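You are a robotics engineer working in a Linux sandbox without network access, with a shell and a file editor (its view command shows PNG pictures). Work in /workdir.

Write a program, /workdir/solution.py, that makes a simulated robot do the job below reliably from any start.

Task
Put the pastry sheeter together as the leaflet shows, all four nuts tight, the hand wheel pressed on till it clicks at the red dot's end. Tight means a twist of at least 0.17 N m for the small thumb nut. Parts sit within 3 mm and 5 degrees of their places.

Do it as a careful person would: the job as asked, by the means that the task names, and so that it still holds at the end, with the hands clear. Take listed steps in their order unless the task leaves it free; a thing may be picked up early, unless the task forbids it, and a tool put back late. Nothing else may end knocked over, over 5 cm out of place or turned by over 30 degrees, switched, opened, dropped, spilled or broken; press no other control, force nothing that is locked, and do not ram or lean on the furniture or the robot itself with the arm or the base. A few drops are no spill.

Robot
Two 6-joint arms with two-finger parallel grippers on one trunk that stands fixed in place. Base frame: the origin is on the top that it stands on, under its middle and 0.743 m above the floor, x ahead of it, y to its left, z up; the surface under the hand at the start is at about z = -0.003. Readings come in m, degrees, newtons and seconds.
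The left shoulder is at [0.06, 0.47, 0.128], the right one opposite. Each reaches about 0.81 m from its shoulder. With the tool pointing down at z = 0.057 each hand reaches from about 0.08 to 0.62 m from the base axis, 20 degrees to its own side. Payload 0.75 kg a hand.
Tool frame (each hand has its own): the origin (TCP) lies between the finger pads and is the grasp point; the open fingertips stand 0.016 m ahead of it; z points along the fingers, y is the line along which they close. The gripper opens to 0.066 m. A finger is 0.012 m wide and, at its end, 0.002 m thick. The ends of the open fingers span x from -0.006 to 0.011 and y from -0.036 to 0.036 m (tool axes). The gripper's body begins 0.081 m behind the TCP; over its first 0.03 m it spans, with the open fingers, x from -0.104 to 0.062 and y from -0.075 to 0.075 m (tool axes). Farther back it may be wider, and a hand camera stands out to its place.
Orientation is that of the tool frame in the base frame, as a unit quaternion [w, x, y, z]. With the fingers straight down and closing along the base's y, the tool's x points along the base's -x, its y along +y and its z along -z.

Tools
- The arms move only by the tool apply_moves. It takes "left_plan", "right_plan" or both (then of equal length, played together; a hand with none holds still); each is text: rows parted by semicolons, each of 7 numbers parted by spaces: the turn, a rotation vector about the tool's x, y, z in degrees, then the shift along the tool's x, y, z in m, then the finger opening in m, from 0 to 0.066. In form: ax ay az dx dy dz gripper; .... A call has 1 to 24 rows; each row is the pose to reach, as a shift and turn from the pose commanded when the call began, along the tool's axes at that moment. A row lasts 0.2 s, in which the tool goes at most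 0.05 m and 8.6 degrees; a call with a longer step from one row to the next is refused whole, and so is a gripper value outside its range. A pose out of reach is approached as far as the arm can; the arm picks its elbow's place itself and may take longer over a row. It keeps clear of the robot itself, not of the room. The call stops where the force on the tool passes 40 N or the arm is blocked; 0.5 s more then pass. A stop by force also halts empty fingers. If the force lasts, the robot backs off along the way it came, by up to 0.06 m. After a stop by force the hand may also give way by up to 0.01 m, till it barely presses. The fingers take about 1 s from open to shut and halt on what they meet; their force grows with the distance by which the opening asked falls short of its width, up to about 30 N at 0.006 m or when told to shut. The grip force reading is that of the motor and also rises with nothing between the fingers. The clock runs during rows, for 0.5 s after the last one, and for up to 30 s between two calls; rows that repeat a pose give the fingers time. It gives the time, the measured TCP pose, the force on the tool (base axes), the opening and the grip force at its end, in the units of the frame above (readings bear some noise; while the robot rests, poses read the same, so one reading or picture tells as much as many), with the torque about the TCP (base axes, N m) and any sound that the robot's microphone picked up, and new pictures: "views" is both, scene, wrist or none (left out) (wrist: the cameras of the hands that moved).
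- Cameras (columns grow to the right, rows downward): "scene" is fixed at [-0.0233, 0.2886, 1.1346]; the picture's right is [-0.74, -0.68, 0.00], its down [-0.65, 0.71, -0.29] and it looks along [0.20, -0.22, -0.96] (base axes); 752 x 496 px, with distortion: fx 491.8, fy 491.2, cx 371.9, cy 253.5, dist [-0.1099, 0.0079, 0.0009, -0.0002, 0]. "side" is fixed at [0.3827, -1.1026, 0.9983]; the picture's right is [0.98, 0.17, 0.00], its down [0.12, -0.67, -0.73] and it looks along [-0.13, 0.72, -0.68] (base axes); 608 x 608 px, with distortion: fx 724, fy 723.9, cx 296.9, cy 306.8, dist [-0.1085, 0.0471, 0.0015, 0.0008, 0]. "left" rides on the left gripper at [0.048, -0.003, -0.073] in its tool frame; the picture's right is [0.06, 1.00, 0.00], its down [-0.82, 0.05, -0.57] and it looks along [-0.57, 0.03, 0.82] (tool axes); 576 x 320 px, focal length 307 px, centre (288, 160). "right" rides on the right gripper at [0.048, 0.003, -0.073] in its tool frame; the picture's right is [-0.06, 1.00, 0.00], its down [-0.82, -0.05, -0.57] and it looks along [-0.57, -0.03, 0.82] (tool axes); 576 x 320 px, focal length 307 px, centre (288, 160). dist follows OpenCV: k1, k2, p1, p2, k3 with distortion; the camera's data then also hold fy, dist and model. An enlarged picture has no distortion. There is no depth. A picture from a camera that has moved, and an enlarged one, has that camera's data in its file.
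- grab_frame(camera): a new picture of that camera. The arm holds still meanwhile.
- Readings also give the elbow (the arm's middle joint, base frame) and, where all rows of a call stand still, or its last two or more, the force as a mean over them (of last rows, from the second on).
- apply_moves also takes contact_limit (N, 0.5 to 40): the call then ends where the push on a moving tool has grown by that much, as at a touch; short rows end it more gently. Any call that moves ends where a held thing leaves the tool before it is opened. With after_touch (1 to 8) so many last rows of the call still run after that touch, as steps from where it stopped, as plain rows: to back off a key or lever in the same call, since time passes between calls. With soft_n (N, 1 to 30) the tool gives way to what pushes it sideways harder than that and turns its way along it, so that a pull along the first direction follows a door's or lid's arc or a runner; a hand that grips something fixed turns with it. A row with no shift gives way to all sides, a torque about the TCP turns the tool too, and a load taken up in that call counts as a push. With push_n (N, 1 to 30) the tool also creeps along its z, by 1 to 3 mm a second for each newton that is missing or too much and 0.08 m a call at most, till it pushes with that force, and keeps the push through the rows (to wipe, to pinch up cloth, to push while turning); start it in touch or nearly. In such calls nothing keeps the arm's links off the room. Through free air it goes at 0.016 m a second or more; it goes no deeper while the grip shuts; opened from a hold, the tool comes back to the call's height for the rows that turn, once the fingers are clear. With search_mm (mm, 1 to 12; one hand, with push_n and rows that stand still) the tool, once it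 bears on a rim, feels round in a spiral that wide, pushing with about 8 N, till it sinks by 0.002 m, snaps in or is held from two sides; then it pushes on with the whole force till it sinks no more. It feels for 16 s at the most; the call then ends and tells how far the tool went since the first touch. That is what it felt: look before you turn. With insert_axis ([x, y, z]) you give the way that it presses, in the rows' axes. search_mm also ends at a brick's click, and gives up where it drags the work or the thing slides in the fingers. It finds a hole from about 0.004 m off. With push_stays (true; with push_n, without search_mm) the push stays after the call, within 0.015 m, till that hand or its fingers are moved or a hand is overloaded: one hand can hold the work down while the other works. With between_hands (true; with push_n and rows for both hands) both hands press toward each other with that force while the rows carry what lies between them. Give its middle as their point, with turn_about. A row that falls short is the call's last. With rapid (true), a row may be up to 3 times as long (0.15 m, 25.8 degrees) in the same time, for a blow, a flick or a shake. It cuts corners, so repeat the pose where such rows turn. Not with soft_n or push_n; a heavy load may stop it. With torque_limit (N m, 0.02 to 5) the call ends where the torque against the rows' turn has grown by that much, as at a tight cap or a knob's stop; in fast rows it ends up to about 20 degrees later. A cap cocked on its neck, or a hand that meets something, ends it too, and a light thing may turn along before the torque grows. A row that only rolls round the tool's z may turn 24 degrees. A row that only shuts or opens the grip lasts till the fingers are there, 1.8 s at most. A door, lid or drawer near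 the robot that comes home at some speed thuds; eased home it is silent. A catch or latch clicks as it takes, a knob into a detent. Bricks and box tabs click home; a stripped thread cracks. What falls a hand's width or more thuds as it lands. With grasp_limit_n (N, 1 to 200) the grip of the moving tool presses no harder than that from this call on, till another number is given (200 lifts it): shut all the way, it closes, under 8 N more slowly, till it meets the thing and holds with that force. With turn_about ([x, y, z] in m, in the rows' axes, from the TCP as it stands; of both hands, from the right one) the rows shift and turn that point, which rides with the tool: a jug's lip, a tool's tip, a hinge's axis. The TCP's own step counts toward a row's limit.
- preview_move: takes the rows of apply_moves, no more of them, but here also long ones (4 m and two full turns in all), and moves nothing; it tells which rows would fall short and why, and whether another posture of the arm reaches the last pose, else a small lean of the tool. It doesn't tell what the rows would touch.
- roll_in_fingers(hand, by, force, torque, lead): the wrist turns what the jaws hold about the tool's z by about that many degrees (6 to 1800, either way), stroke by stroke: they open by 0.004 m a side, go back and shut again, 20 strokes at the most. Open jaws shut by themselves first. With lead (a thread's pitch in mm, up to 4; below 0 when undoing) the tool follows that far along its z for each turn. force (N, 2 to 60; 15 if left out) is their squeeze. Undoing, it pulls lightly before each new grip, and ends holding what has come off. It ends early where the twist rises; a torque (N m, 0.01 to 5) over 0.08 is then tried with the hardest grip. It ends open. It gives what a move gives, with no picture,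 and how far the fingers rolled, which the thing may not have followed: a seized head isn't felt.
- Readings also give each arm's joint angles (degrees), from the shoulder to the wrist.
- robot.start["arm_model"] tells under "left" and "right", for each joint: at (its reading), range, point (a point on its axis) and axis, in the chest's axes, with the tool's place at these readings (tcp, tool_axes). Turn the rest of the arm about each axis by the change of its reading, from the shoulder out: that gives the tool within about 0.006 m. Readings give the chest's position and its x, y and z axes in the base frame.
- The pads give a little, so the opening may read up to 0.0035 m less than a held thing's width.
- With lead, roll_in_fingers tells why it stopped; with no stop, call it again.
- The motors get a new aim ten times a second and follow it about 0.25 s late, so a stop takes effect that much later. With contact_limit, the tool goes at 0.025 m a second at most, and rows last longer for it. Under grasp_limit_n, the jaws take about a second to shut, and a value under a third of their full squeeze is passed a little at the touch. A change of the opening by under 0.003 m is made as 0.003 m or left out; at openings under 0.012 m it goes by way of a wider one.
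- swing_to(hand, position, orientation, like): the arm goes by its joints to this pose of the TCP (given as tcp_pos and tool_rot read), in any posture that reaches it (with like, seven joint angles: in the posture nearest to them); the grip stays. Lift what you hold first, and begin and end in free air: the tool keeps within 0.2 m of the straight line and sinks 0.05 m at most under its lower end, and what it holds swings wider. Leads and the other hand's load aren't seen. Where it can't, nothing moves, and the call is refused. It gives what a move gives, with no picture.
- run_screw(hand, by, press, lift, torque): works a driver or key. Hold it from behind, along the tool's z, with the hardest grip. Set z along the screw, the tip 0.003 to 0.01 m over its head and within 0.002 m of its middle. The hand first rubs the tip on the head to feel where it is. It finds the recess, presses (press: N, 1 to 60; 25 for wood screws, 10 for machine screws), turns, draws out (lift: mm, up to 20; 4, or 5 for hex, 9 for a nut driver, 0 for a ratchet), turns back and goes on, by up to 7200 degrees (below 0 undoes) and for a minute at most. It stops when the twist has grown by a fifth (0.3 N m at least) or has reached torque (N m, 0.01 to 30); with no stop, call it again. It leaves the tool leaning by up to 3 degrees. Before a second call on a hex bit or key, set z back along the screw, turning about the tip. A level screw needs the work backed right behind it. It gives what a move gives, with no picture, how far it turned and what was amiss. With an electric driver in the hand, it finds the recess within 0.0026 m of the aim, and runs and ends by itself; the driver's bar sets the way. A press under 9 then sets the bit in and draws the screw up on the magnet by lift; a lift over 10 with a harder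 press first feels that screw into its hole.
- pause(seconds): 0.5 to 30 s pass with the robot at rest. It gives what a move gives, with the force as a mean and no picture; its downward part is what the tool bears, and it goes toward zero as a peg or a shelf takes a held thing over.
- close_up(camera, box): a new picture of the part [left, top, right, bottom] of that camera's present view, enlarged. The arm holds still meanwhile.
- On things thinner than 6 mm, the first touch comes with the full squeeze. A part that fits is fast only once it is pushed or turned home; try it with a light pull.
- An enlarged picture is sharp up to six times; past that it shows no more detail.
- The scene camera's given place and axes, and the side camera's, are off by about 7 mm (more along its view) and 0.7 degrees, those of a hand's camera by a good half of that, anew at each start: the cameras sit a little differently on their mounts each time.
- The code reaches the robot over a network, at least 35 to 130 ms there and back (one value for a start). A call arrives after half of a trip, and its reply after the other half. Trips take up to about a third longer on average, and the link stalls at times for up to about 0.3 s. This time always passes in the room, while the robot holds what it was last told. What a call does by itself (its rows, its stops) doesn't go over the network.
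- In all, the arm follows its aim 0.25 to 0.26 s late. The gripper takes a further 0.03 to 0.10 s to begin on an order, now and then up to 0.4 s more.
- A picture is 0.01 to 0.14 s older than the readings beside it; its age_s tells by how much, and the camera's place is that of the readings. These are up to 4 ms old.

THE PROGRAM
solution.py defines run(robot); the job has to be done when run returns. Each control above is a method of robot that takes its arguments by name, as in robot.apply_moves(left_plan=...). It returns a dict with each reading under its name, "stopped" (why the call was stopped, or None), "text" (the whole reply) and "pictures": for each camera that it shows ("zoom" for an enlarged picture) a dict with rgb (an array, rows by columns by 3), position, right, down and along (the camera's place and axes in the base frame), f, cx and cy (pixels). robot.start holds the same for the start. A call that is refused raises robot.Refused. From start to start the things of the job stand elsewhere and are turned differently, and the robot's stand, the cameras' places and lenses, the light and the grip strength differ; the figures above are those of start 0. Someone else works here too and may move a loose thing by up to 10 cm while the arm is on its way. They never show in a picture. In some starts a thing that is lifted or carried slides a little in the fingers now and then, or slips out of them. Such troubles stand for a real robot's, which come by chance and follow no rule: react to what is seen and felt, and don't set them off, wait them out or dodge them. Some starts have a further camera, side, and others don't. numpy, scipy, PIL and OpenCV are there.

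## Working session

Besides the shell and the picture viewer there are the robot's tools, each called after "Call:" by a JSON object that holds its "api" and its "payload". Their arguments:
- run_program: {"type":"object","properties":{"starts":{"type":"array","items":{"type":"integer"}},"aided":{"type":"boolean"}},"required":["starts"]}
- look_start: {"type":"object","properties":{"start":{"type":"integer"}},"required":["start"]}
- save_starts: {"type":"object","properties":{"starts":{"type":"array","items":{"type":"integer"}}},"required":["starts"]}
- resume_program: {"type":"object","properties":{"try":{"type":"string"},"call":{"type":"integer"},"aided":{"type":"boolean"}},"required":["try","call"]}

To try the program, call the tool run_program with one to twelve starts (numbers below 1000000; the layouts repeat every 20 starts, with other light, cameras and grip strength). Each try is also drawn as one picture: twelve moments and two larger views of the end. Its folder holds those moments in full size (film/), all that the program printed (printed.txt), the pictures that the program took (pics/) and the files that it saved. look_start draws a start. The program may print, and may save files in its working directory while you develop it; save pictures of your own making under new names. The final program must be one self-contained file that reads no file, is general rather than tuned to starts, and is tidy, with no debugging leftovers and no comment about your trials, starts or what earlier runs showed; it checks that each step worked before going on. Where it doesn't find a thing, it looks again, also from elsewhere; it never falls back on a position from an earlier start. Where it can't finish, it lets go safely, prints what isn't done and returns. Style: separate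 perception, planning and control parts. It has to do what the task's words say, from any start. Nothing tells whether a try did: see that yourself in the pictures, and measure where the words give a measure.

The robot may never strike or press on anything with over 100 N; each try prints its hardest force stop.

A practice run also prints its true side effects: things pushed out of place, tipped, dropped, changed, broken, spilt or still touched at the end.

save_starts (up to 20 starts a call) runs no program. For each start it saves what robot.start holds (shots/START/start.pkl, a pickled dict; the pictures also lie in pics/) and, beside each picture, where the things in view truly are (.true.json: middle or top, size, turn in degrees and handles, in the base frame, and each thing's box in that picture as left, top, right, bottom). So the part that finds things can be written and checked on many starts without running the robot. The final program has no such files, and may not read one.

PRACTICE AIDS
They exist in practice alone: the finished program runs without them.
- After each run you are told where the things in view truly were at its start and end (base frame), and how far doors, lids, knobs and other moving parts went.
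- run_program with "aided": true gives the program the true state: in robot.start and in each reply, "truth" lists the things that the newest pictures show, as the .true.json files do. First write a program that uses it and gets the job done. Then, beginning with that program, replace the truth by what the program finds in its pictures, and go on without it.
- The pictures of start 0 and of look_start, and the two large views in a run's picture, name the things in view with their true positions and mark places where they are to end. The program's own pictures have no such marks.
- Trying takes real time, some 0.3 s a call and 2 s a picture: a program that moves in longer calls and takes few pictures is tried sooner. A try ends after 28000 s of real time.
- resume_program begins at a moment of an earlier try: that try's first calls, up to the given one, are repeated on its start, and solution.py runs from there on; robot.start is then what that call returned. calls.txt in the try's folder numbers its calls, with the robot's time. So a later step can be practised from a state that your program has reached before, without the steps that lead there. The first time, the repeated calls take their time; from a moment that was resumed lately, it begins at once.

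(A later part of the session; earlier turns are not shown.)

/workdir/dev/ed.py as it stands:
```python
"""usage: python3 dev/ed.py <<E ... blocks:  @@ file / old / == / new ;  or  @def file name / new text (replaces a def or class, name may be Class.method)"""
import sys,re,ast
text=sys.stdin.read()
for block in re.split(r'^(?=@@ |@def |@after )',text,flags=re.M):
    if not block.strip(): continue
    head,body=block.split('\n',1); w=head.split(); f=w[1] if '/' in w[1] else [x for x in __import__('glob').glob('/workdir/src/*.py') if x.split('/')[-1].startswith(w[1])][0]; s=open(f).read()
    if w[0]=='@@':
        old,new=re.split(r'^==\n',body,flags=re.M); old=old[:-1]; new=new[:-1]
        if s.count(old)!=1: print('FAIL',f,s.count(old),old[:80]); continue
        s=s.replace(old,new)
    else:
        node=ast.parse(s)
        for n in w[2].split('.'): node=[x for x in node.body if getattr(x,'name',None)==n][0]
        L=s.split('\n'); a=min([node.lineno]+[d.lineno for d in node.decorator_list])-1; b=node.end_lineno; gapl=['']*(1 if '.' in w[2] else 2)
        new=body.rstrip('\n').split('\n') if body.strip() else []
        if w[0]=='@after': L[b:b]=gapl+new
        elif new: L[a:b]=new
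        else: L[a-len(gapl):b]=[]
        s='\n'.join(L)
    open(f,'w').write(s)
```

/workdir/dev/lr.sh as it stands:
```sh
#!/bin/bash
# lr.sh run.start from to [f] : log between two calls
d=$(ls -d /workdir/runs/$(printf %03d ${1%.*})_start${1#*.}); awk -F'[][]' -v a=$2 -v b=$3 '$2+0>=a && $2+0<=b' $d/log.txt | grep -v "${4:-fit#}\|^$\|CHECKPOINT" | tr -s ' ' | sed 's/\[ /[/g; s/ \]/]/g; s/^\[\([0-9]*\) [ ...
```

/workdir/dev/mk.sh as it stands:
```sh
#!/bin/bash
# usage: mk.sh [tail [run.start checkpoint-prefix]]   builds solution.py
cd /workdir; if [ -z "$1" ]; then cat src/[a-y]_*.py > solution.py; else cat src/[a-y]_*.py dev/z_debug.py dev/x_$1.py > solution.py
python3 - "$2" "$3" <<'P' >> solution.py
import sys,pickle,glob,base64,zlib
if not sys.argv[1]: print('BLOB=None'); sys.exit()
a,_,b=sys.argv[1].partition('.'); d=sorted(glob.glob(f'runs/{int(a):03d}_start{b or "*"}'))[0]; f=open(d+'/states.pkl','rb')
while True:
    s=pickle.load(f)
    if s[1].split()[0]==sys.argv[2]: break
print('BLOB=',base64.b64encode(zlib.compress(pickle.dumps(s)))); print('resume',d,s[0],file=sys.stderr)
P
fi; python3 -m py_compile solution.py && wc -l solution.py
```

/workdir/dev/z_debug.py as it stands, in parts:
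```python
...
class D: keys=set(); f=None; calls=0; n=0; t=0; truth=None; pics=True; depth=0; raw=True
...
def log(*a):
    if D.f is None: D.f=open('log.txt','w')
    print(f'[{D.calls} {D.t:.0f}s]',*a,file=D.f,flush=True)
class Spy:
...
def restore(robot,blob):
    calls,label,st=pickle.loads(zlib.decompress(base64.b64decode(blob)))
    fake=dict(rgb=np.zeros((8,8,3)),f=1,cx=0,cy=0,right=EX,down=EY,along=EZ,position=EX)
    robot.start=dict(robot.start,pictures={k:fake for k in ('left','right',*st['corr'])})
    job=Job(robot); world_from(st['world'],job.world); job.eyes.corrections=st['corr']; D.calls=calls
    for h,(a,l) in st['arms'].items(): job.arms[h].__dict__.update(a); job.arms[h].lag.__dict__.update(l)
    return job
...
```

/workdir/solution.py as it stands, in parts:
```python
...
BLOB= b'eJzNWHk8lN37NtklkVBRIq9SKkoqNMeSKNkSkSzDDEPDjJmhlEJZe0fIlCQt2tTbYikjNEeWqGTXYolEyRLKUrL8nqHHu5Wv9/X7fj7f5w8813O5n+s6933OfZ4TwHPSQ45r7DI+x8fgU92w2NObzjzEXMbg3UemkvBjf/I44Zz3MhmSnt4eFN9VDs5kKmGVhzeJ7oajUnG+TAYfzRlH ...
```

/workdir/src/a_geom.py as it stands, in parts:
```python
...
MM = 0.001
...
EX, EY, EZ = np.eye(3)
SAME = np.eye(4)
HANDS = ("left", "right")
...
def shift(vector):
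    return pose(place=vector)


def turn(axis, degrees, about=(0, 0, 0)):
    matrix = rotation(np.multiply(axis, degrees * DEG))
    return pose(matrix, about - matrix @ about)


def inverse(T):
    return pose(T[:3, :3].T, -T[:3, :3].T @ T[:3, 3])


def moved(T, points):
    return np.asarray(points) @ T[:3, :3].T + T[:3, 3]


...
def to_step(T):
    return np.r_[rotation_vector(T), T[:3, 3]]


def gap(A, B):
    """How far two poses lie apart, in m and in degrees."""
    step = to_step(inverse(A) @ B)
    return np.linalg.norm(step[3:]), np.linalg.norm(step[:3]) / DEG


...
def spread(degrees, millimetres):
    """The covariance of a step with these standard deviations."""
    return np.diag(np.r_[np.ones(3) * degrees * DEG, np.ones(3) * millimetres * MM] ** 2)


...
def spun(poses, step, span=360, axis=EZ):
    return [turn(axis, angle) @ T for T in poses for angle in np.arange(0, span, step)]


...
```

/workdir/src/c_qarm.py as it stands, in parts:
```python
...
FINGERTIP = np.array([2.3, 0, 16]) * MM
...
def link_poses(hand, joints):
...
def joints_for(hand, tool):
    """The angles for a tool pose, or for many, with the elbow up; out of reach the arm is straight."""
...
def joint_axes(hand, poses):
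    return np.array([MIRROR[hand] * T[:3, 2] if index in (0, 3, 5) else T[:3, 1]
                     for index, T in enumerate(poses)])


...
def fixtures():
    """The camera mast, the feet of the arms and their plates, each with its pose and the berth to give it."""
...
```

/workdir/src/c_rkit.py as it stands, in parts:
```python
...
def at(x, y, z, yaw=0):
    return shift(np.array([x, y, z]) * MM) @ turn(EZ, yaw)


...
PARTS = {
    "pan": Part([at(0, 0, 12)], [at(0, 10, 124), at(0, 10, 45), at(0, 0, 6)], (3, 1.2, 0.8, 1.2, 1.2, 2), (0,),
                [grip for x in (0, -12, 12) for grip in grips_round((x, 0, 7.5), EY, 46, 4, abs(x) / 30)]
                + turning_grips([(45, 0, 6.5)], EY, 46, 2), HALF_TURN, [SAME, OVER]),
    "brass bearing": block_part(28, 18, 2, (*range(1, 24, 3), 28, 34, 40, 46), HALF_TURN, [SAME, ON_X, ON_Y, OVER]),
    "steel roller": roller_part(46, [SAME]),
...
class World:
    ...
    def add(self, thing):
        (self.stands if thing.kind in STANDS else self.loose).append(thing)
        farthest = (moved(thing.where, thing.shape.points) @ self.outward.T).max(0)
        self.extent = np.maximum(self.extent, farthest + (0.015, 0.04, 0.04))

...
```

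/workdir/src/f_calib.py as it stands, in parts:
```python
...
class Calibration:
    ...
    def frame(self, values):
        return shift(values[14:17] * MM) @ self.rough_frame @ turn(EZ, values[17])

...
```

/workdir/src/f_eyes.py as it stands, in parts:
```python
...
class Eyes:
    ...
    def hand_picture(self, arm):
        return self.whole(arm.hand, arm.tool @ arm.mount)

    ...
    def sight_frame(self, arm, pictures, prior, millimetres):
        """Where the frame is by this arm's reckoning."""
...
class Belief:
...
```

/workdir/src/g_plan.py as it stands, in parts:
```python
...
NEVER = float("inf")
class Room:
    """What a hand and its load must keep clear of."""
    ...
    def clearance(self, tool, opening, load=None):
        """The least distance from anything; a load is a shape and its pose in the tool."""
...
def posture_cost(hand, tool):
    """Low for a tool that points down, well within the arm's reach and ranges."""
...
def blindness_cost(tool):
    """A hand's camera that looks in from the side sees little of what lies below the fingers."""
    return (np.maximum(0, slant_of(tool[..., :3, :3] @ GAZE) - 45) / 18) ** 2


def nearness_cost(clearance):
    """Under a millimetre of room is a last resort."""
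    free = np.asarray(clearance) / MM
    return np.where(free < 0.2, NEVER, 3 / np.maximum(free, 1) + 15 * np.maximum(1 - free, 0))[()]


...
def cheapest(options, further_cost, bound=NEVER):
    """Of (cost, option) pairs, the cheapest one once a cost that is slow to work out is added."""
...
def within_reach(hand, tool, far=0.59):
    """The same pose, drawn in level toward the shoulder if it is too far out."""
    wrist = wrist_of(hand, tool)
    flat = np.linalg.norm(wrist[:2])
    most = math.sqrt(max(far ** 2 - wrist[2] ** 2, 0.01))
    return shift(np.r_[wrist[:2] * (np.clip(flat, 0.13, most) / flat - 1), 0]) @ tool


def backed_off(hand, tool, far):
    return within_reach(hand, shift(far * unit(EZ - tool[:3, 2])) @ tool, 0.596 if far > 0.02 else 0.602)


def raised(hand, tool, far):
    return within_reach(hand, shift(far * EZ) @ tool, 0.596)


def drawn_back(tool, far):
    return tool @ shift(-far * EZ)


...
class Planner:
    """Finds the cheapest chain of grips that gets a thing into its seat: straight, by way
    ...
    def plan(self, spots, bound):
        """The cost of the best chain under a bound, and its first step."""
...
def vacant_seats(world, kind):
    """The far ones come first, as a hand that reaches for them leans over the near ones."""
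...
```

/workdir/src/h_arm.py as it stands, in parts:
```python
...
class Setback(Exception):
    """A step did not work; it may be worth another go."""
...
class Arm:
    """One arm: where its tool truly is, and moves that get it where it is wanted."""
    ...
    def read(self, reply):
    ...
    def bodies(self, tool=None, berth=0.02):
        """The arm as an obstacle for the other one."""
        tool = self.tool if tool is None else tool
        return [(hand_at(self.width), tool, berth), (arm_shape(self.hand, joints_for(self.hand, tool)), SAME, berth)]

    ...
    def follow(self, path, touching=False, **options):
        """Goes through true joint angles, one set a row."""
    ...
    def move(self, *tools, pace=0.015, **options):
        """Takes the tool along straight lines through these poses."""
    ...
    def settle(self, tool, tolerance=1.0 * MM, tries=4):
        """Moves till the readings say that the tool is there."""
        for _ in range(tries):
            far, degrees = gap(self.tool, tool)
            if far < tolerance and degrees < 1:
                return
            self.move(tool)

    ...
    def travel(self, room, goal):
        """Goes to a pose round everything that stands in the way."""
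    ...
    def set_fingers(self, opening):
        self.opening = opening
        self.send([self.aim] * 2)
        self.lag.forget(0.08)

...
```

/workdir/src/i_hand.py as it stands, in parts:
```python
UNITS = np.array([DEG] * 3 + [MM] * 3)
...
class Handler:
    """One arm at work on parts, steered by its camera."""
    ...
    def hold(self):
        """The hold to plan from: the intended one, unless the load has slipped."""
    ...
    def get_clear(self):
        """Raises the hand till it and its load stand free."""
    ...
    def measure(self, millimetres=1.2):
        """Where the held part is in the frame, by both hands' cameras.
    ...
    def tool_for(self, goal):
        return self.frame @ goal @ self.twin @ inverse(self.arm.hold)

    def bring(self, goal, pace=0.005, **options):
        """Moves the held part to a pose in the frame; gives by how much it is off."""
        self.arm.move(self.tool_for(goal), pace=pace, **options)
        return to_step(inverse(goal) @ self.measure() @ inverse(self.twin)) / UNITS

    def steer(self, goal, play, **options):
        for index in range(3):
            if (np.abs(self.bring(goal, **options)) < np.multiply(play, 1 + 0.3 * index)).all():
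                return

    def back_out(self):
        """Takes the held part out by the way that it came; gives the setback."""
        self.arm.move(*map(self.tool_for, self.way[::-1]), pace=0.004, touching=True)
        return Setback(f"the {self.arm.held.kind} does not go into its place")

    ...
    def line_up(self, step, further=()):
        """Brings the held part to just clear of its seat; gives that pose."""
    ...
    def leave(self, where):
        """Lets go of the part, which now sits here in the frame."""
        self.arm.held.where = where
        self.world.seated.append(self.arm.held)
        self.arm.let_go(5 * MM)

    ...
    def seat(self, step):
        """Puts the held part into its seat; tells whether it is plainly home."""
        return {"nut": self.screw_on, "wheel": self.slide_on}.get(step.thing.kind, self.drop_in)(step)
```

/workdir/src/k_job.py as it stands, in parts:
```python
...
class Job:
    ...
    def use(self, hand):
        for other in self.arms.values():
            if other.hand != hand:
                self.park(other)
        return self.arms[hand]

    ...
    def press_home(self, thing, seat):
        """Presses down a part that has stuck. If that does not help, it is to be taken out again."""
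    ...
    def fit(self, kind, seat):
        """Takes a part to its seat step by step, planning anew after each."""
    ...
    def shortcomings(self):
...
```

```bash
cd /workdir; dev/lr.sh 46.33 1740 1830 | head -70
```

```text
1742 z=58 err [.3 -.5 .1 -.4 .8 6.4] F [6 4 1] slip [.5 1.2 -3.2] 
1745 z=58 err [1 -.5 -.2 .6 2 2.8] F [-6 -3 1] slip [.9 1 -2.9] 
1748 z=58 err [-.5 0 .1 .4 .2 1.1] F [-6 -4 1] slip [.7 1.4 -3.3] 
1751 z=49 err [-.1 .1 .6 -.8 .8 .7] F [4 4 0] slip [.6 1.4 -3.4] 
1754 z=49 err [-.1 .2 .2 -.9 .5 .4] F [4 3 0] slip [.6 1.4 -3.5] 
1757 z=49 err [.5 -.2 -.3 -.8 .4 -.5] F [2 2 -1] slip [1.1 .5 -2.2] 
1760 z=49 err [-.6 -.2 -.1 1.9 -1.5 -1.3] F [8 6 -1] slip [.9 .6 -2.5] 
1763 z=49 err [-.5 .1 0 .7 -1.1 -1.2] F [6 4 0] slip [.9 .7 -2.8] 
1766 z=49 err [-.4 .4 -.1 .2 -.8 -1] F [6 5 -1] slip [.9 .8 -3] 
1766 tool axes [[1.0, -.01, -.03], [-.02, -.85, -.52], [-.02, .52, -.85]] crank [0 -.87 .5]
1768 P tool [0 0 0] aim [0 0 0] F [7 4 -1] wheel [-.4 .4 -.2 2.1 -.9 -1.1] tip [19.3 -4.3 13]
1772 P tool [-1.2 -1.9 1.2] aim [-8 1 0] F [1 1 -4] wheel [-.5 0 -.4 1.4 -2.2 -0] tip [19.3 -4.2 12.8]
1776 P tool [-1.7 -2.2 .8] aim [-16 5 -2] F [14 6 -0] wheel [-0 -.7 -1.8 1.5 -1.6 -.2] tip [19.1 -4.3 13.8]
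1780 P tool [-4.3 -4.2 .7] aim [-24 12 -4] F [12 3 3] wheel [3.2 -3.6 -5.3 .9 -1.7 -0] tip [19.1 -4.3 15]
1784 P tool [-4.5 -4 .7] aim [-33 19 -6] F [15 3 3] wheel [3.4 -4.2 -5.2 .7 -1.7 -.2] tip [19.2 -4.4 14.8]
1788 P tool [-4.9 -3.8 .4] aim [-41 27 -7] F [11 -4 5] wheel [3.6 -4 -5.1 .2 -1.7 -.1] tip [19.2 -4.3 14.8]
1792 P tool [-5.6 -3.8 1.4] aim [-49 33 -8] F [26 6 -0] wheel [3.6 -4.7 -5.1 .1 -2.2 .4] tip [19.3 -4.3 14.7]
1796 > apply_moves heard: snap
1798 z=49 err [-.1 .3 0 -.8 .6 -.6] F [-6 -4 0] slip [7.2 -1 -1.8] 
1798 tool axes [[.99, .07, -.11], [.01, -.89, -.46], [-.13, .45, -.88]] crank [0 -.87 .5]
1800 P tool [0 0 0] aim [0 0 0] F [-7 -4 0] wheel [-0 .3 .2 1.1 .5 -.6] tip [19.1 -4.3 14.2]
1803 SEATED wheel [0 0 0 0 0 0] s=.55 ok=1 
1803 END []
```

```bash
cd /workdir && python3 dev/ed.py <<'E'
@def i Handler.slide_on
    def slide_on(self, step):
        """Pushes the wheel onto the shaft, and on till it clicks. It cocks under the push, and is set straight again."""
        arm, wheel, top = self.arm, step.thing, self.line_up(step)
        arm.clicks = 0
        for aside in [SAME] * 2 + spun([at(0, 2.5, 0), at(0, 5, 0)], 90, axis=EX):
            self.steer(top @ aside, PARTS["wheel"].play)
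            if self.bring(step.where @ at(7, 0, 0) @ shift(aside[:3, 3]), 0.002, touching=True)[3] < 3.5:
                break
        else:
            raise self.back_out()
        for newtons in (22, 26, 30, 34, 34, 20):
            self.steer(step.where, (30, 1.5, 1.5, 4, 1.2, 1.2), pace=0.002, touching=True)
            arm.press(-self.frame[:3, 0], newtons, 15 * MM)
            if arm.clicks:
                break
            self.measure(2.5)
        else:
            raise self.back_out()
        wheel.fast = True
        self.leave(step.where @ step.twin)
        arm.move(drawn_back(arm.tool, 0.015), backed_off(self.hand, arm.tool, 0.05), pace=0.008)
        return True
@def i Handler.press
    def press_down(self, point, newtons, give):
        """Presses with shut fingers on a point of the assembly, which may give so far."""
        arm, self.frame = self.arm, self.world.frame.where
        tool = pressing_pose(self.room(), self.hand, moved(self.frame, point))[1]
        if tool is None:
            raise Setback("the hand does not get to where it should press")
        tool = inverse(self.frame) @ tool
        arm.set_fingers(0.0)
        arm.travel(self.room(), raised(self.hand, self.frame @ tool, 0.015))
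        for millimetres in (2.5, 1.2):
            self.frame = self.eyes.sight_frame(arm, [self.eyes.hand_picture(arm)], self.frame, millimetres).where
            arm.settle(self.frame @ tool, 1.5 * MM)
        self.rebound, arm.clicks = shift(0.01 * EZ) @ arm.tool, 0
        arm.press(-EZ, newtons, give + 9 * MM)
@def h Arm.press
    def press(self, direction, newtons, farthest):
        """Presses along a line ever harder, till there is a click, this force or this much way; then eases off."""
        start, aim = self.tool, self.joints
        for _ in range(25):
            gone = (self.tool - start)[:3, 3] @ direction
            if self.clicks or gone > farthest or -self.force @ direction > newtons:
                break
            aim = aim + joints_for(self.hand, shift((gone + 4 * MM) * direction) @ start) - self.joints
            if self.follow([aim], touching=True):
                break
        self.follow([self.joints], touching=True)
@def g pressing_pose
def pressing_pose(room, hand, point):
    """The cost and the tool pose in which shut fingers stand best to press down on a point."""
    turns = spun([turn(EY, 180 - lean) @ T for lean in (0, 20, 35, 50) for T in spun([SAME], 45)], 30)
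    tools = shift(point + 7 * MM * EZ) @ turns @ shift(-FINGERTIP)
    costs = posture_cost(hand, tools) + blindness_cost(tools) + 9 * (1 + tools[:, 2, 2])
    return cheapest(zip(costs, tools), lambda tool: 3 * nearness_cost(room.clearance(tool, 0) - 2 * MM))
@def k Job.press
    def press_down(self, point, newtons, give):
        """Presses on the assembly with the hand that stands better for it."""
        room, place = Room(self.world), moved(self.world.frame.where, point)
        arm = self.use(min(HANDS, key=lambda hand: pressing_pose(room, hand, place)[0]))
        with contextlib.suppress(Setback):
            self.handlers[arm.hand].press_down(point, newtons, give)
        self.get_clear()
@def k Job.click_on
@@ k
                self.press(thing.top, -EZ, newtons, short)
==
                self.press_down(thing.top, newtons, short)
@@ k
            (self.click_on if step.thing.kind == "wheel" else self.press_home)(step.thing, step.where @ step.twin)
==
            self.press_home(step.thing, step.where @ step.twin)
@@ f_eyes
    spin = spread((15 * (kind == "wheel"), 0, 0), 0)
    return [Belief(place, spread(0.7, 0.6) + spin)] + [
        Belief(shift(far * PARTS[kind].outward) @ place, spread(3, 1.5) + spin, -0.12)
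        for far in np.arange(4 * MM, farthest + 6 * MM, 5 * MM)]
==
    return [Belief(place, spread(0.7, 0.6))] + [Belief(shift(far * EZ) @ place, spread(3, 1.5), -0.12)
                                                for far in np.arange(4 * MM, farthest + 6 * MM, 5 * MM)]
@@ f_eyes
def seat_beliefs(kind, place, farthest):
==
def seat_beliefs(place, farthest):
@@ i
seat_beliefs(thing.kind, seat, step.drop)
==
seat_beliefs(seat, step.drop)
@@ k
seat_beliefs(thing.kind, seat, (part.drops[-1] + 10) * MM)
==
seat_beliefs(seat, (part.drops[-1] + 10) * MM)
@@ g
    def __init__(self, world, but=None, more=(), margin=0.0):
        self.level, self.outward, self.extent, self.bodies = world.level, world.outward, world.extent, []
        self.add([(shape, where, berth + margin) for shape, where, berth in [*world.bodies(but), *fixtures(), *more]])
==
    def __init__(self, world, but=None, more=(), margin=0.0, caution=1.0):
        self.level, self.outward, self.extent, self.bodies = world.level, world.outward, world.extent, []
        self.add([(shape, where, caution * berth + margin)
                  for shape, where, berth in [*world.bodies(but), *fixtures(), *more]])
@@ g
    def __init__(self, world, thing, seat, start):
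==
    def __init__(self, world, thing, seat, start, caution=1.0):
@@ g
Room(world, but=thing)
==
Room(world, but=thing, caution=caution)
@def g next_step
def next_step(world, starts, seat):
    """The next step toward getting one of some like things into a seat.

    Each start is a thing with its pose or its hold. Where there is no way with a berth
    round everything, the hand may pass closer, and in the end brush by."""
    for spots, bound, caution in ((0, 6.5, 1), (240, NEVER, 1), (240, NEVER, 0), (240, NEVER, -1)):
        best = None
        for thing, start in starts:
            cost, step = Planner(world, thing, seat, start, caution).plan(spots, bound - 0.3 * (best is not None))
            if step:
                bound, best = cost, step
        if best:
            return best
    return None
E
grep -n "fixtures" -A12 src/c_qarm.py | head -30; cat dev/t14.py; dev/mk.sh wheel 44.33 18
```

```text
70:def fixtures():
71-    """The camera mast, the feet of the arms and their plates, each with its pose and the berth to give it."""
72-    uprights = [cylinder((0, 0, 0), (0, 0, 30), 56, "black", pitch=8),
73-                box((-32, 32), (-30, 30), (0, 65), "black", pitch=8),
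74-                cylinder((0, 0, 20), (-190, 0, 700), 22, "black", pitch=8),
75-                cylinder((-190, -45, 700), (-190, 45, 700), 45, "black", pitch=20)]
76-    uprights += [cylinder((60, s * 470, 0), (60, s * 470, height), radius, "black", pitch=15)
77-                 for s in SIDES for height, radius in ((30, 105), (165, 74))]
78-    plates = [box((-160, 168), (s * 358, s * 582), (-15, 8), "black", pitch=20) for s in SIDES]
79-    return (Shape(uprights), SAME, 6 * MM), (Shape(plates), SAME, 0.0)
80-
81-
82-def arm_shape(hand, joints, radius=48):
exec(open('/workdir/dev/lib.py').read())
def world_of(s):
    th=truth(s); tp,k=true_poses(th); w=World(); w.kit=Kit(k)
    for kind,T in tp:
        t=Thing(kind,w.kit.shape(kind),T,2.)
        if kind=='frame': w.frame=t; w.level=T[2,3]; t.where=shift(FEET*EZ)@T
        else: w.add(t)
    size,T=pickle.load(open('/workdir/dev/leaflets.pkl','rb'))[s]; w.leaflet=Thing('leaflet',shape_of('leaflet',size),T,6.); w.outward[0]=T[:3,0]; w.extent[0]=T[:3,0]@T[:3,3]+.195
    for t in list(w.loose):
        if t.kind=='guard': w.add(Thing('guard holder',w.kit.shape('guard holder'),t.where@inverse(w.kit.sized(STANDS['guard holder']['guard'])),2.))
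    return w
def culprit(w,room,T,op):
    h=hand_at(op); P=moved(T,h.points); names={id(t.shape):t.kind for t in w.loose+w.stands+w.seated+[w.leaflet,w.frame]}
    return min([*zip(room.extent-(P@room.outward.T).max(0),('back','left','right')),(P[:,2].min()-room.level,'table')]+[(h.gap_to(s,inverse(T)@W,.03)-b,names.get(id(s),'fixture')) for s,W,b in room.bodies])
def why(w,t,seat):
    p=Planner(w,t,seat,t.where); pk=[];st=[]
    for h in p.holds:
        for T in t.where@p.twins@h.grip.tool:
            if posture_cost(h.hand,T)<NEVER: pk.append((*min(culprit(w,p.room,X,wider(h.grip.width,.007)) for X in (T,backed_off(h.hand,T,.03))),h.hand[0],round(slant_of(T[:3,2]))))
        for tw in p.ways_round[p.carrying_in(h,p.ways_round)<NEVER][:3]:
            X=[*(p.way@tw@h.grip.tool),w.frame.where@seat@p.part.short_by(p.part.drops[-1]*MM)@tw@h.grip.tool]
            st.append((*min(culprit(w,p.room,T,wider(h.grip.width,.006)) for T in X),h.hand[0],round(slant_of(X[0][:3,2]))))
    f=lambda L:' '.join(f'{a*1e3:.0f}{b[:5]}-{c}{d}' for a,b,c,d in sorted(L)[::-1][:4])
    print('   ',t.kind,(t.middle[:2]*1e3).round(),'PICK',len(pk),f(pk),'| SEAT',((w.frame.where@seat)[:2,3]*1e3).round(),round(heading(w.frame.where[:3,0])),len(st),f(st))
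def chain(w,th,seat):
    starts=[(t,t.where) for t in th]; out=''; t0=time.time(); c=None
    for _ in range(9):
        c=next_step(w,starts,seat)
        if c is None: out+='NONE'; why(w,th[0],seat); break
        T=w.frame.where@seat@c.twin if c.action=='seat' else c.where
        out+={'pick up':c.hand[0].upper(),'set down':'_','take over':'H','seat':'>'}[c.action]+'%.0f'%slant_of((T@c.grip.tool)[:3,2])+(f'/{c.span}' if c.span and c.span<145 else '')
        if c.action=='seat': break
        c.thing.where=c.where; starts=[(c.thing,c.where if c.action=='set down' else Hold(c.hand,c.grip))]
    return out+(f'({time.time()-t0:.0f}s)' if time.time()-t0>4 else ''),c.thing if c else th[0]
for a in sys.argv[1:]:
    s=int(a.rstrip('f')); w=world_of(s); out=[]
    w.loose.append(Thing('wheel',w.kit.shape('wheel'),shift((.2,-.33,w.level))@turn(EZ,47*s)@w.kit.sized(STANDS['wheel stand']['wheel'])))
    for kind,part in PARTS.items():
        for i,seat in enumerate(vacant_seats(w,kind)):
            th=[t for t in w.loose if t.kind==kind]
            if not th: continue
            x=th[0]; T0=x.where
            if 'f' in a:
                for j,f in enumerate(part.faces[:4] if i==0 else []):
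                    if j or kind in ('guard','wheel'): x.where=shift((*T0[:2,3],w.level))@turn(EZ,heading(T0[:3,0]))@w.kit.lie(kind,f); out.append(f'{kind[:3]}{j}:'+chain(w,[x],seat)[0])
            else:
                o,x=chain(w,th,seat); out.append(kind[:3]+':'+o)
            if kind=='nut' and i<3 and 'NONE' not in out[-1]: w.loose.append(replace(x,where=T0))
            w.loose.remove(x); x.where=seat; w.seated.append(x)
    print(s,' '.join(o for o in out if 'f' in a or re.search(r'NONE|H|\(|/|[4-7]\d',o)),flush=True)
import resource; print(resource.getrusage(0).ru_maxrss//1024,'MB')
3168 solution.pyresume runs/044_start33 1694
```

Call:
{"api": "resume_program", "payload": {"try": "044_start33", "call": 1694, "aided": true}}

```text
start 33: the program ran to its end; ended at 2715 s after 150 calls; force stops 1, the hardest at 40 N; side effects: sh wheel is still touched; picture: runs/047_start33/film.png
truly, at the start (base frame, m): sheeter frame middle [0.338, -0.029, 0.069], turned 9.0 degrees; flour pan middle [0.44, 0.35, 0.007], turned -138.0 degrees; brass bearing middle [0.116, 0.098, 0.01], turned -113.0 degrees; brass bearing middle [0.157, -0.251, 0.01], turned -158.0 degrees; blue gap block middle [0.053, -0.313, 0.021], turned -108.0 degrees; blue gap block middle [0.212, -0.199, 0.021], turned 89.0 degrees; black bearing middle [0.433, -0.47, 0.013], turned -124.0 degrees; black bearing middle [0.163, -0.315, 0.013], turned -111.0 degrees; steel drive roller middle [0.153, 0.261, 0.026], turned 164.0 degrees; white upper roller middle [0.226, 0.252, 0.026], turned 164.0 degrees; clamp bar middle [0.083, -0.055, 0.005], turned -179.0 degrees; feed board middle [0.471, 0.167, 0.027], turned 148.0 degrees; clamp bar middle [0.393, -0.239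, 0.005], turned -150.0 degrees; feed board middle [0.615, 0.232, 0.027], turned -76.0 degrees; finger guard middle [0.169, -0.008, 0.025], turned -104.0 degrees; small thumb nut middle [0.219, -0.31, 0.009], turned -137.0 degrees
truly, at the end (base frame, m): sheeter frame middle [0.333, -0.038, 0.069], turned 4.0 degrees; flour pan middle [0.334, -0.037, 0.022], turned 4.0 degrees; brass bearing middle [0.425, -0.033, 0.042], turned 3.0 degrees; brass bearing middle [0.241, -0.043, 0.042], turned 4.0 degrees; blue gap block middle [0.241, -0.043, 0.072], turned -176.0 degrees; blue gap block middle [0.424, -0.033, 0.073], turned -177.0 degrees; black bearing middle [0.424, -0.032, 0.107], turned -177.0 degrees; black bearing middle [0.242, -0.043, 0.106], turned -176.0 degrees; steel drive roller middle [0.342, -0.038, 0.052], turned 92.0 degrees; white upper roller middle [0.334, -0.037, 0.093], turned -85.0 degrees; clamp bar middle [0.243, -0.044, 0.126], turned -176.0 degrees; feed board middle [0.33, 0.014, 0.042], turned 4.0 degrees; clamp bar middle [0.424, -0.033, 0.126], turned -177.0 degrees; feed board middle [0.337, -0.09, 0.042], turned -176.0 degrees; finger guard middle [0.336, -0.071, 0.1], turned 4.0 degrees; small thumb nut middle [0.24, -0.016, 0.14], turned 143.0 degrees
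```

```bash
cd /workdir; dev/lr.sh 47.33 1740 1900 | head -90
```

```text
1742 z=58 err [.1 -.2 .2 -1.8 1.8 4.3] F [7 5 0] slip [.7 1.2 -3.4] 
1745 z=58 err [-.1 -.1 .5 -1 1.4 .7] F [-8 -4 2] slip [.6 1.5 -3.6] 
1748 z=49 err [.5 -.4 -.2 1.6 1.8 3.2] F [6 5 0] slip [1 .5 -2.2] 
1751 z=49 err [-.5 .7 .4 -2.6 -.2 -2.7] F [-6 -3 1] slip [.9 .7 -2.4] 
1754 z=49 err [-.1 .2 -.1 -.1 -1.7 -.5] F [7 6 0] slip [.8 .7 -2.5] 
1757 z=49 err [-.2 .1 -.1 .4 -1.7 -.3] F [-6 -4 0] slip [.8 .7 -2.7] 
1760 z=49 err [-.1 -.2 0 .3 -.6 -.6] F [5 3 0] slip [.7 .7 -2.7] 
1763 z=49 err [-.5 -0 -.4 .6 -1.1 -1] F [6 4 0] slip [.8 .7 -2.9] 
1766 z=49 err [-.2 -.1 -.3 2.3 -.8 -.9] F [8 4 -1] slip [.7 .7 -3] 
1766 tool axes [[1.0, -.02, -.02], [-.02, -.85, -.53], [-.01, .53, -.85]] crank [0 -.87 .5]
1768 P tool [0 0 0] aim [0 0 0] F [8 3 -1] wheel [.2 -.3 -.9 2.7 .2 -.7] tip [19.5 -4.3 13.8]
1772 P tool [-1.4 -2.5 .4] aim [-8 1 -0] F [10 4 -1] wheel [.1 -.8 -1.6 1.7 -1.8 -.4] tip [19.3 -4.4 13.4]
1776 P tool [-2.1 -3 1.1] aim [-16 6 -1] F [17 6 -3] wheel [1.3 -1.5 -2.8 1.7 -1.2 0] tip [2.1 -4 15.1]
1780 P tool [-2.6 -3.4 .7] aim [-24 12 -3] F [16 3 1] wheel [1.1 -1.5 -2.8 1 -2.1 -.4] tip [2.1 -4 14.9]
1784 P tool [-4.4 -4.5 .9] aim [-32 19 -4] F [16 4 -1] wheel [3.6 -4.5 -5.3 .4 -1.8 .3] tip [18.8 -4.5 14.6]
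1788 P tool [-5.4 -4.1 1.3] aim [-41 27 -6] F [20 2 -0] wheel [3.8 -5.2 -5.1 .3 -1.9 .4] tip [18.7 -4.6 14.4]
1792 P tool [-5.5 -3.9 .9] aim [-50 34 -8] F [14 -4 2] wheel [4.1 -5 -5.6 .2 -1.6 .2] tip [18.6 -4.7 14.3]
1796 P tool [-5.7 -3.8 .8] aim [-58 41 -10] F [19 -2 3] wheel [4.2 -5.1 -5 -.1 -2.1 .1] tip [18.4 -4.7 14]
1800 P tool [-5.8 -3.7 .7] aim [-67 47 -12] F [20 -3 3] wheel [4 -4.9 -4.9 -.3 -2.3 -0] tip [18.3 -4.7 13.7]
1801 > apply_moves stopped in row 2 (right hand): the arm was blocked; the commanded pose is now the measured one [27 39 0 70 49 65 -98] [36 44 0 58 34 63 -159]
1806 z=49 err [0 -.1 -.3 1.8 -1.1 -1.1] F [-4 -4 0] slip [7 -.2 -2.8] 
1806 tool axes [[.99, .06, -.1], [.01, -.89, -.46], [-.12, .46, -.88]] crank [0 -.87 .5]
1808 P tool [0 0 0] aim [0 0 0] F [-5 -4 -0] wheel [0 -.2 -.2 1.8 -1.3 -1.1] tip [18.3 -4.5 13.2]
1812 P tool [-1.1 -1.8 1] aim [-8 1 -0] F [16 9 -0] wheel [.3 -1.2 -1.5 1.7 -1.5 -.1] tip [18.1 -4.8 14.4]
1816 P tool [-2 -2.1 .1] aim [-16 5 -3] F [14 5 3] wheel [.7 -.9 -2 .9 -2.2 -.7] tip [18.1 -4.8 14.2]
1820 P tool [-4.4 -3.8 1.3] aim [-24 10 -4] F [20 9 -2] wheel [3.1 -5.1 -5.1 .4 -2.2 .8] tip [17.3 -5.4 14.8]
1824 P tool [-4.6 -3.9 .8] aim [-32 17 -6] F [16 3 4] wheel [3.7 -5.3 -5 .3 -2 .6] tip [17.3 -5.3 14.9]
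1828 P tool [-4.6 -3.1 .4] aim [-41 24 -8] F [20 4 6] wheel [3.8 -5.3 -4.8 .2 -1.8 .2] tip [17.3 -5.3 14.8]
1832 > apply_moves heard: snap
1834 z=49 err [2 -2 -1.9 .2 -1.8 .2] F [13 12 1] slip [13.2 -1 -1.9] 
1837 z=49 err [2.2 -2.2 -1.6 -.1 -2.2 .2] F [8 10 1] slip [13.1 -1 -1.9] 
1840 z=49 err [1.9 -2.2 -1.9 -.1 -2.5 .2] F [13 14 2] slip [13.1 -1.1 -2.1] 
1840 tool axes [[.98, .09, -.15], [.02, -.91, -.41], [-.18, .4, -.9]] crank [0 -.87 .5]
1842 P tool [0 0 0] aim [0 0 0] F [15 13 2] wheel [2 -2.3 -1.8 -.3 -2.6 .1] tip [17.3 -5.2 14.4]
1843 > apply_moves right hand out of reach, approached as far as the arm can: row 1 (row 1: the arm is stretched; short by .0 m and 4.0 degrees) [27 39 0 70 49 65 -98] [3
1844 > apply_moves stopped in row 9 (right hand): the force on the tool passed its limit at 40 N (the readings are from after the stop); the commanded pose is now the mea
1844 SEATED wheel [0 0 0 0 0 0] s=.44 ok=1 
1844 END []
```

```bash
cd /workdir && python3 dev/ed.py <<'E'
@def i Handler.slide_on
    def click_on(self, seat):
        """Presses the wheel home. It cocks under the push, and may click only as it is set straight again."""
        arm, room = self.arm, Room(self.world, caution=0)
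        for newtons in (24, 30, 34, 0):
            tool = self.tool_for(seat)
            if newtons != 24 and (gap(tool, within_reach(self.hand, tool, 0.604))[0] > 0.02 or room.clearance(tool, arm.width) < 0):
                return
            for _ in range(2):
                if not arm.clicks:
                    self.bring(seat @ at(-5, 0, 0), 0.002, touching=True)
            arm.press(-self.frame[:3, 0], newtons, 15 * MM)
            if arm.clicks:
                return
            self.measure(2.5)

    def slide_on(self, step):
        arm, wheel, top = self.arm, step.thing, self.line_up(step)
        arm.clicks = 0
        for aside in [SAME] * 2 + spun([at(0, 2.5, 0), at(0, 5, 0)], 90, axis=EX):
            self.steer(top @ aside, PARTS["wheel"].play)
            if self.bring(step.where @ at(7, 0, 0) @ shift(aside[:3, 3]), 0.002, touching=True)[3] < 3.5:
                hold = arm.hold
                self.click_on(step.where)
                arm.hold = hold
                break
        if not arm.clicks:
            raise self.back_out()
        wheel.fast, tool = True, self.tool_for(step.where)
        self.leave(step.where @ step.twin)
        arm.move(tool, backed_off(self.hand, tool, 0.05), pace=0.006)
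        return True
E
python3 - <<'E'
s=open('/workdir/dev/x_wheel.py').read()
s=s.replace("""> newtons:
            return""","""> newtons:
            break""").replace("""touching=True):
            return
""","""touching=True):
            break
    self.follow([self.joints], touching=True)
""").replace("i%2==0","i%4==0")
open('/workdir/dev/x_wheel.py','w').write(s)
E
dev/mk.sh wheel 44.33 18; cat src/c_qarm.py | head -68
```

```text
3178 solution.py
# =============================================================================
# The arms' kinematics; joint angles are in degrees
# =============================================================================

SHOULDER = {"left": np.array([0.06, 0.47, 0.128]), "right": np.array([0.06, -0.47, 0.128])}
MIRROR = {"left": -1, "right": 1}
LINKS = np.array([(0, 0, 0), (0, 0, 0), (0.05955, 0, 0.3), (0, 0, 0.2), (0, 0, 0.1), (0, 0, 0.1998)])
UPPER_ARM, FOREARM, WRIST_TO_TOOL = np.linalg.norm(LINKS[2]), 0.3, LINKS[5, 2]
LOWEST = np.array([-175, -104, 2, -175, -105, -175])
HIGHEST = np.array([175, 70, 178, 175, 126, 175])
MASSES = [(0, (0, 0, 0)), (0.8, (0.02, 0, 0.2)), (0.32, (0, 0, 0.1)), (0.41, (0, 0, 0.05)),
          (0.12, (0, 0, 0.05)), (0.8, (0.01, 0, -0.1))]
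FINGERTIP = np.array([2.3, 0, 16]) * MM
GAZE = np.array([-0.55, 0, 0.835])      # of a hand's camera
FINGER_CORNERS = FINGERTIP + np.outer(SIDES, 5 * MM * EX)


def link_poses(hand, joints):
    poses, T = [], shift(SHOULDER[hand])
    for index, (link, angle) in enumerate(zip(LINKS, joints)):
        c, s = math.cos(angle * DEG), math.sin(angle * DEG)
        if index in (0, 3, 5):
            s *= MIRROR[hand]
            T = T @ pose(((c, -s, 0), (s, c, 0), (0, 0, 1)), link)
        else:
            T = T @ pose(((c, 0, s), (0, 1, 0), (-s, 0, c)), link)
        poses.append(T)
    return poses


def forward(hand, joints):
    return link_poses(hand, joints)[-1]


def wrist_of(hand, tool):
    """Where the wrist lies from the shoulder."""
    return tool[..., :3, 3] - WRIST_TO_TOOL * tool[..., :3, 2] - SHOULDER[hand]


def joints_for(hand, tool):
    """The angles for a tool pose, or for many, with the elbow up; out of reach the arm is straight."""
    x, y, z = wrist_of(hand, tool).T
    far = np.sqrt(x * x + y * y + z * z)
    waist, lean = np.arctan2(y, x), np.arctan2(np.hypot(x, y), z)
    upper, fore = (np.arccos(np.clip((a * a + far * far - b * b) / (2 * a * far), -1, 1))
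                   for a, b in ((UPPER_ARM, FOREARM), (FOREARM, UPPER_ARM)))
    shoulder, slope = lean - upper - math.atan2(LINKS[2, 0], LINKS[2, 2]), lean + fore
    cw, sw, cs, ss = np.cos(waist), np.sin(waist), np.cos(slope), np.sin(slope)
    ahead, left, up = tool.T[:3, :3].swapaxes(0, 1)
    out, side = cw * ahead + sw * left, cw * left - sw * ahead
    under, along, mirror = cs * out - ss * up, ss * out + cs * up, MIRROR[hand]
    return np.array([mirror * waist, shoulder, slope - shoulder, mirror * np.arctan2(side[2], under[2]),
                     np.arccos(np.clip(along[2], -1, 1)), mirror * np.arctan2(along[1], -along[0])]).T / DEG


def joint_axes(hand, poses):
    return np.array([MIRROR[hand] * T[:3, 2] if index in (0, 3, 5) else T[:3, 1]
                     for index, T in enumerate(poses)])


def gravity_torques(hand, joints):
    poses = link_poses(hand, joints)
    masses = np.array([mass for mass, _ in MASSES])
    centres = np.array([moved(T, centre) for T, (_, centre) in zip(poses, MASSES)])
    levers = [masses[index:] @ (centres[index:] - T[:3, 3]) for index, T in enumerate(poses)]
    return (np.cross(levers, -9.81 * EZ) * joint_axes(hand, poses)).sum(1)

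resume runs/044_start33 1694
```

Call:
{"api": "resume_program", "payload": {"try": "044_start33", "call": 1694, "aided": true}}

```text
start 33: the program ran to its end; ended at 3081 s after 459 calls; force stops 1, the hardest at 44 N; side effects: none; picture: runs/048_start33/film.png
truly, at the start (base frame, m): sheeter frame middle [0.338, -0.029, 0.069], turned 9.0 degrees; flour pan middle [0.44, 0.35, 0.007], turned -138.0 degrees; brass bearing middle [0.116, 0.098, 0.01], turned -113.0 degrees; brass bearing middle [0.157, -0.251, 0.01], turned -158.0 degrees; blue gap block middle [0.053, -0.313, 0.021], turned -108.0 degrees; blue gap block middle [0.212, -0.199, 0.021], turned 89.0 degrees; black bearing middle [0.433, -0.47, 0.013], turned -124.0 degrees; black bearing middle [0.163, -0.315, 0.013], turned -111.0 degrees; steel drive roller middle [0.153, 0.261, 0.026], turned 164.0 degrees; white upper roller middle [0.226, 0.252, 0.026], turned 164.0 degrees; clamp bar middle [0.083, -0.055, 0.005], turned -179.0 degrees; feed board middle [0.471, 0.167, 0.027], turned 148.0 degrees; clamp bar middle [0.393, -0.239, 0.005], turned -150.0 degrees; feed board middle [0.615, 0.232, 0.027], turned -76.0 degrees; finger guard middle [0.169, -0.008, 0.025], turned -104.0 degrees; small thumb nut middle [0.219, -0.31, 0.009], turned -137.0 degrees
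truly, at the end (base frame, m): sheeter frame middle [0.331, -0.041, 0.069], turned 3.0 degrees; flour pan middle [0.331, -0.039, 0.022], turned 3.0 degrees; brass bearing middle [0.422, -0.036, 0.042], turned 3.0 degrees; brass bearing middle [0.239, -0.044, 0.042], turned 3.0 degrees; blue gap block middle [0.239, -0.045, 0.072], turned -177.0 degrees; blue gap block middle [0.422, -0.036, 0.072], turned -177.0 degrees; black bearing middle [0.422, -0.037, 0.106], turned -177.0 degrees; black bearing middle [0.24, -0.045, 0.106], turned -177.0 degrees; steel drive roller middle [0.34, -0.04, 0.051], turned 93.0 degrees; white upper roller middle [0.331, -0.04, 0.093], turned -88.0 degrees; clamp bar middle [0.24, -0.045, 0.126], turned -177.0 degrees; feed board middle [0.328, 0.012, 0.042], turned 3.0 degrees; clamp bar middle [0.422, -0.037, 0.126], turned -178.0 degrees; feed board middle [0.334, -0.092, 0.042], turned -177.0 degrees; finger guard middle [0.332, -0.073, 0.1], turned 3.0 degrees; small thumb nut middle [0.238, -0.017, 0.14], turned 142.0 degrees
```

```bash
cd /workdir; dev/lr.sh 48.33 1740 1900 | head -90
```

```text
1741 z=80 err [-.7 .3 .1 -1.7 .4 .6] F [8 6 0] slip [-.5 .7 -2.6] 
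1744 z=58 err [.2 -.6 -.1 -.1 1.1 5.7] F [6 4 1] slip [-.5 1 -3] 
1747 z=58 err [.1 -.4 .1 -.3 1.4 2.2] F [-6 -3 0] slip [-.6 1.2 -3.3] 
1750 z=49 err [.1 -.5 .4 1 1.1 5.3] F [4 5 1] slip [-.6 1.2 -3.4] 
1753 z=49 err [-.1 0 .2 -1.8 .8 -.5] F [3 3 0] slip [-.6 1.2 -3.4] 
1756 z=49 err [0 -.2 -0 -.8 .9 -.5] F [-3 -2 0] slip [-.6 1.2 -3.5] 
1759 z=49 err [-.1 -.2 -0 -.8 .7 -.6] F [-2 -2 0] slip [-.6 1.1 -3.6] 
1762 z=49 err [-.1 -.3 -.5 2 -2.4 -1.7] F [7 4 0] slip [-.5 1 -3.7] 
1765 z=49 err [-.2 -.5 -1.3 6.4 -3.3 -1.1] F [10 7 -2] slip [-.5 .9 -3.7] 
1768 z=49 err [1.8 -1.4 -2.9 6.6 -1.8 -.2] F [7 5 -3] slip [1.7 .5 -2.6] 
1768 tool axes [[1.0, -.04, -.0], [-.03, -.83, -.55], [.02, .55, -.83]] crank [0 -.87 .5]
1770 P tool [0 0 0] aim [0 0 0] F [8 4 -3] wheel [1.6 -1.3 -2.7 1.5 -2 -.2] tip [19.3 -4.5 13.4]
1776 P tool [-2.5 -2.5 .9] aim [-16 4 -1] F [21 12 -3] wheel [4.4 -4.7 -6.5 1.1 -2.4 1] tip [19.2 -4.4 14.5]
1785 z=49 err [.2 -.1 -1.1 6.8 -1.2 -.3] F [-2 -1 -2] slip [7.6 -.9 -1.6] 
1788 z=49 err [.2 -.4 -1.2 6.5 -1.5 -.1] F [13 10 -1] slip [7.6 -.9 -1.8] 
1788 tool axes [[.99, .06, -.1], [-.0, -.87, -.49], [-.12, .49, -.87]] crank [0 -.87 .5]
1790 P tool [0 0 0] aim [0 0 0] F [15 8 -1] wheel [.3 -.5 -1.2 1.4 -1.5 -.1] tip [18.9 -4.4 14.3]
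1796 P tool [-2.8 -2.1 .7] aim [-16 3 -1] F [9 4 -2] wheel [2.7 -4.1 -5.3 .9 -2.1 .8] tip [18 -4.7 14.9]
1802 P tool [-3.9 -3 1.4] aim [-32 14 -6] F [26 12 2] wheel [4.2 -5.6 -6.2 .6 -2.5 1.5] tip [17.8 -4.7 15.3]
1808 P tool [-4.7 -3.2 .3] aim [-49 24 -9] F [23 6 1] wheel [4.4 -5.2 -6.4 .2 -3.2 .9] tip [17.8 -4.7 15.1]
1816 z=49 err [-2.5 -8.7 -9.3 5 -4.6 3.8] F [12 13 -3] slip [24.3 -4.3 -6.5] 
1819 z=49 err [2.2 -6.3 -2.5 -3.8 -26.3 0] F [19 16 5] slip [25.2 -2.3 -5.4] 
1819 tool axes [[.95, .19, -.26], [.04, -.87, -.49], [-.32, .45, -.83]] crank [0 -.87 .5]
1821 P tool [0 0 0] aim [0 0 0] F [21 13 5] wheel [2.1 -5.9 -3.1 -8.4 -24.1 .5] tip [13 -5.5 11.1]
1827 P tool [-2.9 -1 .7] aim [-16 4 -1] F [12 5 0] wheel [1.4 -7 -7.6 -8.6 -24.9 .1] tip [11.5 -5.7 12.6]
1833 P tool [-6.1 -5.3 1] aim [-32 11 -3] F [30 14 -2] wheel [.4 -6.8 -9.5 -11.3 -3.7 .6] tip [11.1 -5.8 12.2]
1839 P tool [-6.4 -5.3 0] aim [-49 30 -4] F [30 9 -2] wheel [.5 -6.6 -9.7 -11.9 -31.9 -.7] tip [11 -5.8 12.1]
1843 > apply_moves stopped in row 2 (right hand): the arm was blocked; the commanded pose is now the measured one [27 39 0 70 49 64 -98] [33 58 0 32 36 93 -157]
1847 SETBACK the wheel does not go into its place
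1848 PLAN seat: wheel right lean 33 drop 3 span 0 at [.13 0 .05] .1s
1855 SETBACK the frame is not where it was
1861 PLAN take over: wheel left lean 45 drop 0 span 0 at [.32 .1 .14] 1.0s
1886 PICKED wheel w=11.8/12.3 off [-1.6 -12 -.7 6.5 -.2 -1.5]
1886 PLAN seat: wheel left lean 57 drop 3 span 0 at [.13 0 .05] .1s
1893 WATCH from [37 -190 176]
1898 z=80 err [.5 -.4 .1 -3.1 2.1 -6.2] F [-1 0 0] slip [-17.7 11.6 -7.1] 
```

```bash
cd /workdir && cat > dev/x_wheel.py <<'E'
SOFT=np.array([.7,.2,.25,.8,1.2,3])
_read=Arm.read
def read(s,reply):
    s.moment=np.array(reply[f'{s.hand}_moment']); return _read(s,reply)
Arm.read=read
def torques_of(arm,point,force,moment=0):
    poses=link_poses(arm.hand,arm.joints)
    return ((np.cross(point-np.array([T[:3,3] for T in poses]),force)+moment)*joint_axes(arm.hand,poses)).sum(1)
def click_on(h,seat):
    arm=h.arm; R=h.frame[:3,:3].T
    h.steer(seat@at(1,0,0),(30,1.5,1.5,2,1.2,1.2),pace=.002,touching=True)
    start=arm.tool; along=-h.frame[:3,0]
    grip=moved(arm.tool,.6*FINGERTIP); bore=moved(h.frame@seat,(-.008,0,0)); push=(bore-grip)/((bore-grip)@along)
    give=SOFT*torques_of(arm,grip,push); log('push',R@push,'give',give)
    for f in range(2,32,2):
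        gone=(arm.tool-start)[:3,3]@along
        aim=joints_for(arm.hand,shift((gone+MM)*along)@start)+f*give
        stop=arm.follow([aim],touching=True)
        w=to_step(inverse(seat)@h.measure()@inverse(h.twin))/UNITS
        log('  P',f,'tool',(R@(arm.tool-start)[:3,3]/MM).round(1),'aim',(R@(arm.aim-arm.told)[:3,3]/MM).round(0),'F',(R@arm.force).round(0),'wheel',w.round(1))
        log('  Q',(joints_for(arm.hand,arm.aim)-arm.readings).round(2).tolist(),(-torques_of(arm,arm.tool[:3,3],arm.force,arm.moment)).round(2).tolist())
        if stop or arm.clicks or gone>.015: break
    arm.follow([arm.joints],touching=True)
    log('  after',(to_step(inverse(seat)@h.measure()@inverse(h.twin))/UNITS).round(1))
    if not arm.clicks: raise RuntimeError
Handler.click_on=click_on
def run(robot):
    robot=Spy(robot)
    try:
        job=D.job=restore(robot,BLOB)
        job.fit('wheel',vacant_seats(job.world,'wheel')[0]); log('END',job.shortcomings())
    except Exception: log('CRASH',traceback.format_exc()[-200:])
E
dev/mk.sh wheel 44.33 18
```

```text
3187 solution.pyresume runs/044_start33 1694
```

Call:
{"api": "resume_program", "payload": {"try": "044_start33", "call": 1694, "aided": true}}

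```text
start 33: the program ran to its end; ended at 2672 s after 93 calls; force stops 0; side effects: none; picture: runs/049_start33/film.png
truly, at the start (base frame, m): sheeter frame middle [0.338, -0.029, 0.069], turned 9.0 degrees; flour pan middle [0.44, 0.35, 0.007], turned -138.0 degrees; brass bearing middle [0.116, 0.098, 0.01], turned -113.0 degrees; brass bearing middle [0.157, -0.251, 0.01], turned -158.0 degrees; blue gap block middle [0.053, -0.313, 0.021], turned -108.0 degrees; blue gap block middle [0.212, -0.199, 0.021], turned 89.0 degrees; black bearing middle [0.433, -0.47, 0.013], turned -124.0 degrees; black bearing middle [0.163, -0.315, 0.013], turned -111.0 degrees; steel drive roller middle [0.153, 0.261, 0.026], turned 164.0 degrees; white upper roller middle [0.226, 0.252, 0.026], turned 164.0 degrees; clamp bar middle [0.083, -0.055, 0.005], turned -179.0 degrees; feed board middle [0.471, 0.167, 0.027], turned 148.0 degrees; clamp bar middle [0.393, -0.239, 0.005], turned -150.0 degrees; feed board middle [0.615, 0.232, 0.027], turned -76.0 degrees; finger guard middle [0.169, -0.008, 0.025], turned -104.0 degrees; small thumb nut middle [0.219, -0.31, 0.009], turned -137.0 degrees
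truly, at the end (base frame, m): sheeter frame middle [0.338, -0.029, 0.069], turned 9.0 degrees; flour pan middle [0.339, -0.028, 0.022], turned 9.0 degrees; brass bearing middle [0.429, -0.015, 0.042], turned 9.0 degrees; brass bearing middle [0.248, -0.043, 0.042], turned 9.0 degrees; blue gap block middle [0.248, -0.043, 0.072], turned -171.0 degrees; blue gap block middle [0.428, -0.015, 0.072], turned -171.0 degrees; black bearing middle [0.428, -0.015, 0.106], turned -171.0 degrees; black bearing middle [0.248, -0.043, 0.106], turned -171.0 degrees; steel drive roller middle [0.348, -0.028, 0.051], turned 98.0 degrees; white upper roller middle [0.339, -0.029, 0.093], turned -81.0 degrees; clamp bar middle [0.249, -0.043, 0.126], turned -171.0 degrees; feed board middle [0.331, 0.023, 0.042], turned 9.0 degrees; clamp bar middle [0.429, -0.015, 0.126], turned -171.0 degrees; feed board middle [0.347, -0.08, 0.042], turned -171.0 degrees; finger guard middle [0.343, -0.062, 0.1], turned 9.0 degrees; small thumb nut middle [0.244, -0.015, 0.14], turned 149.0 degrees
```

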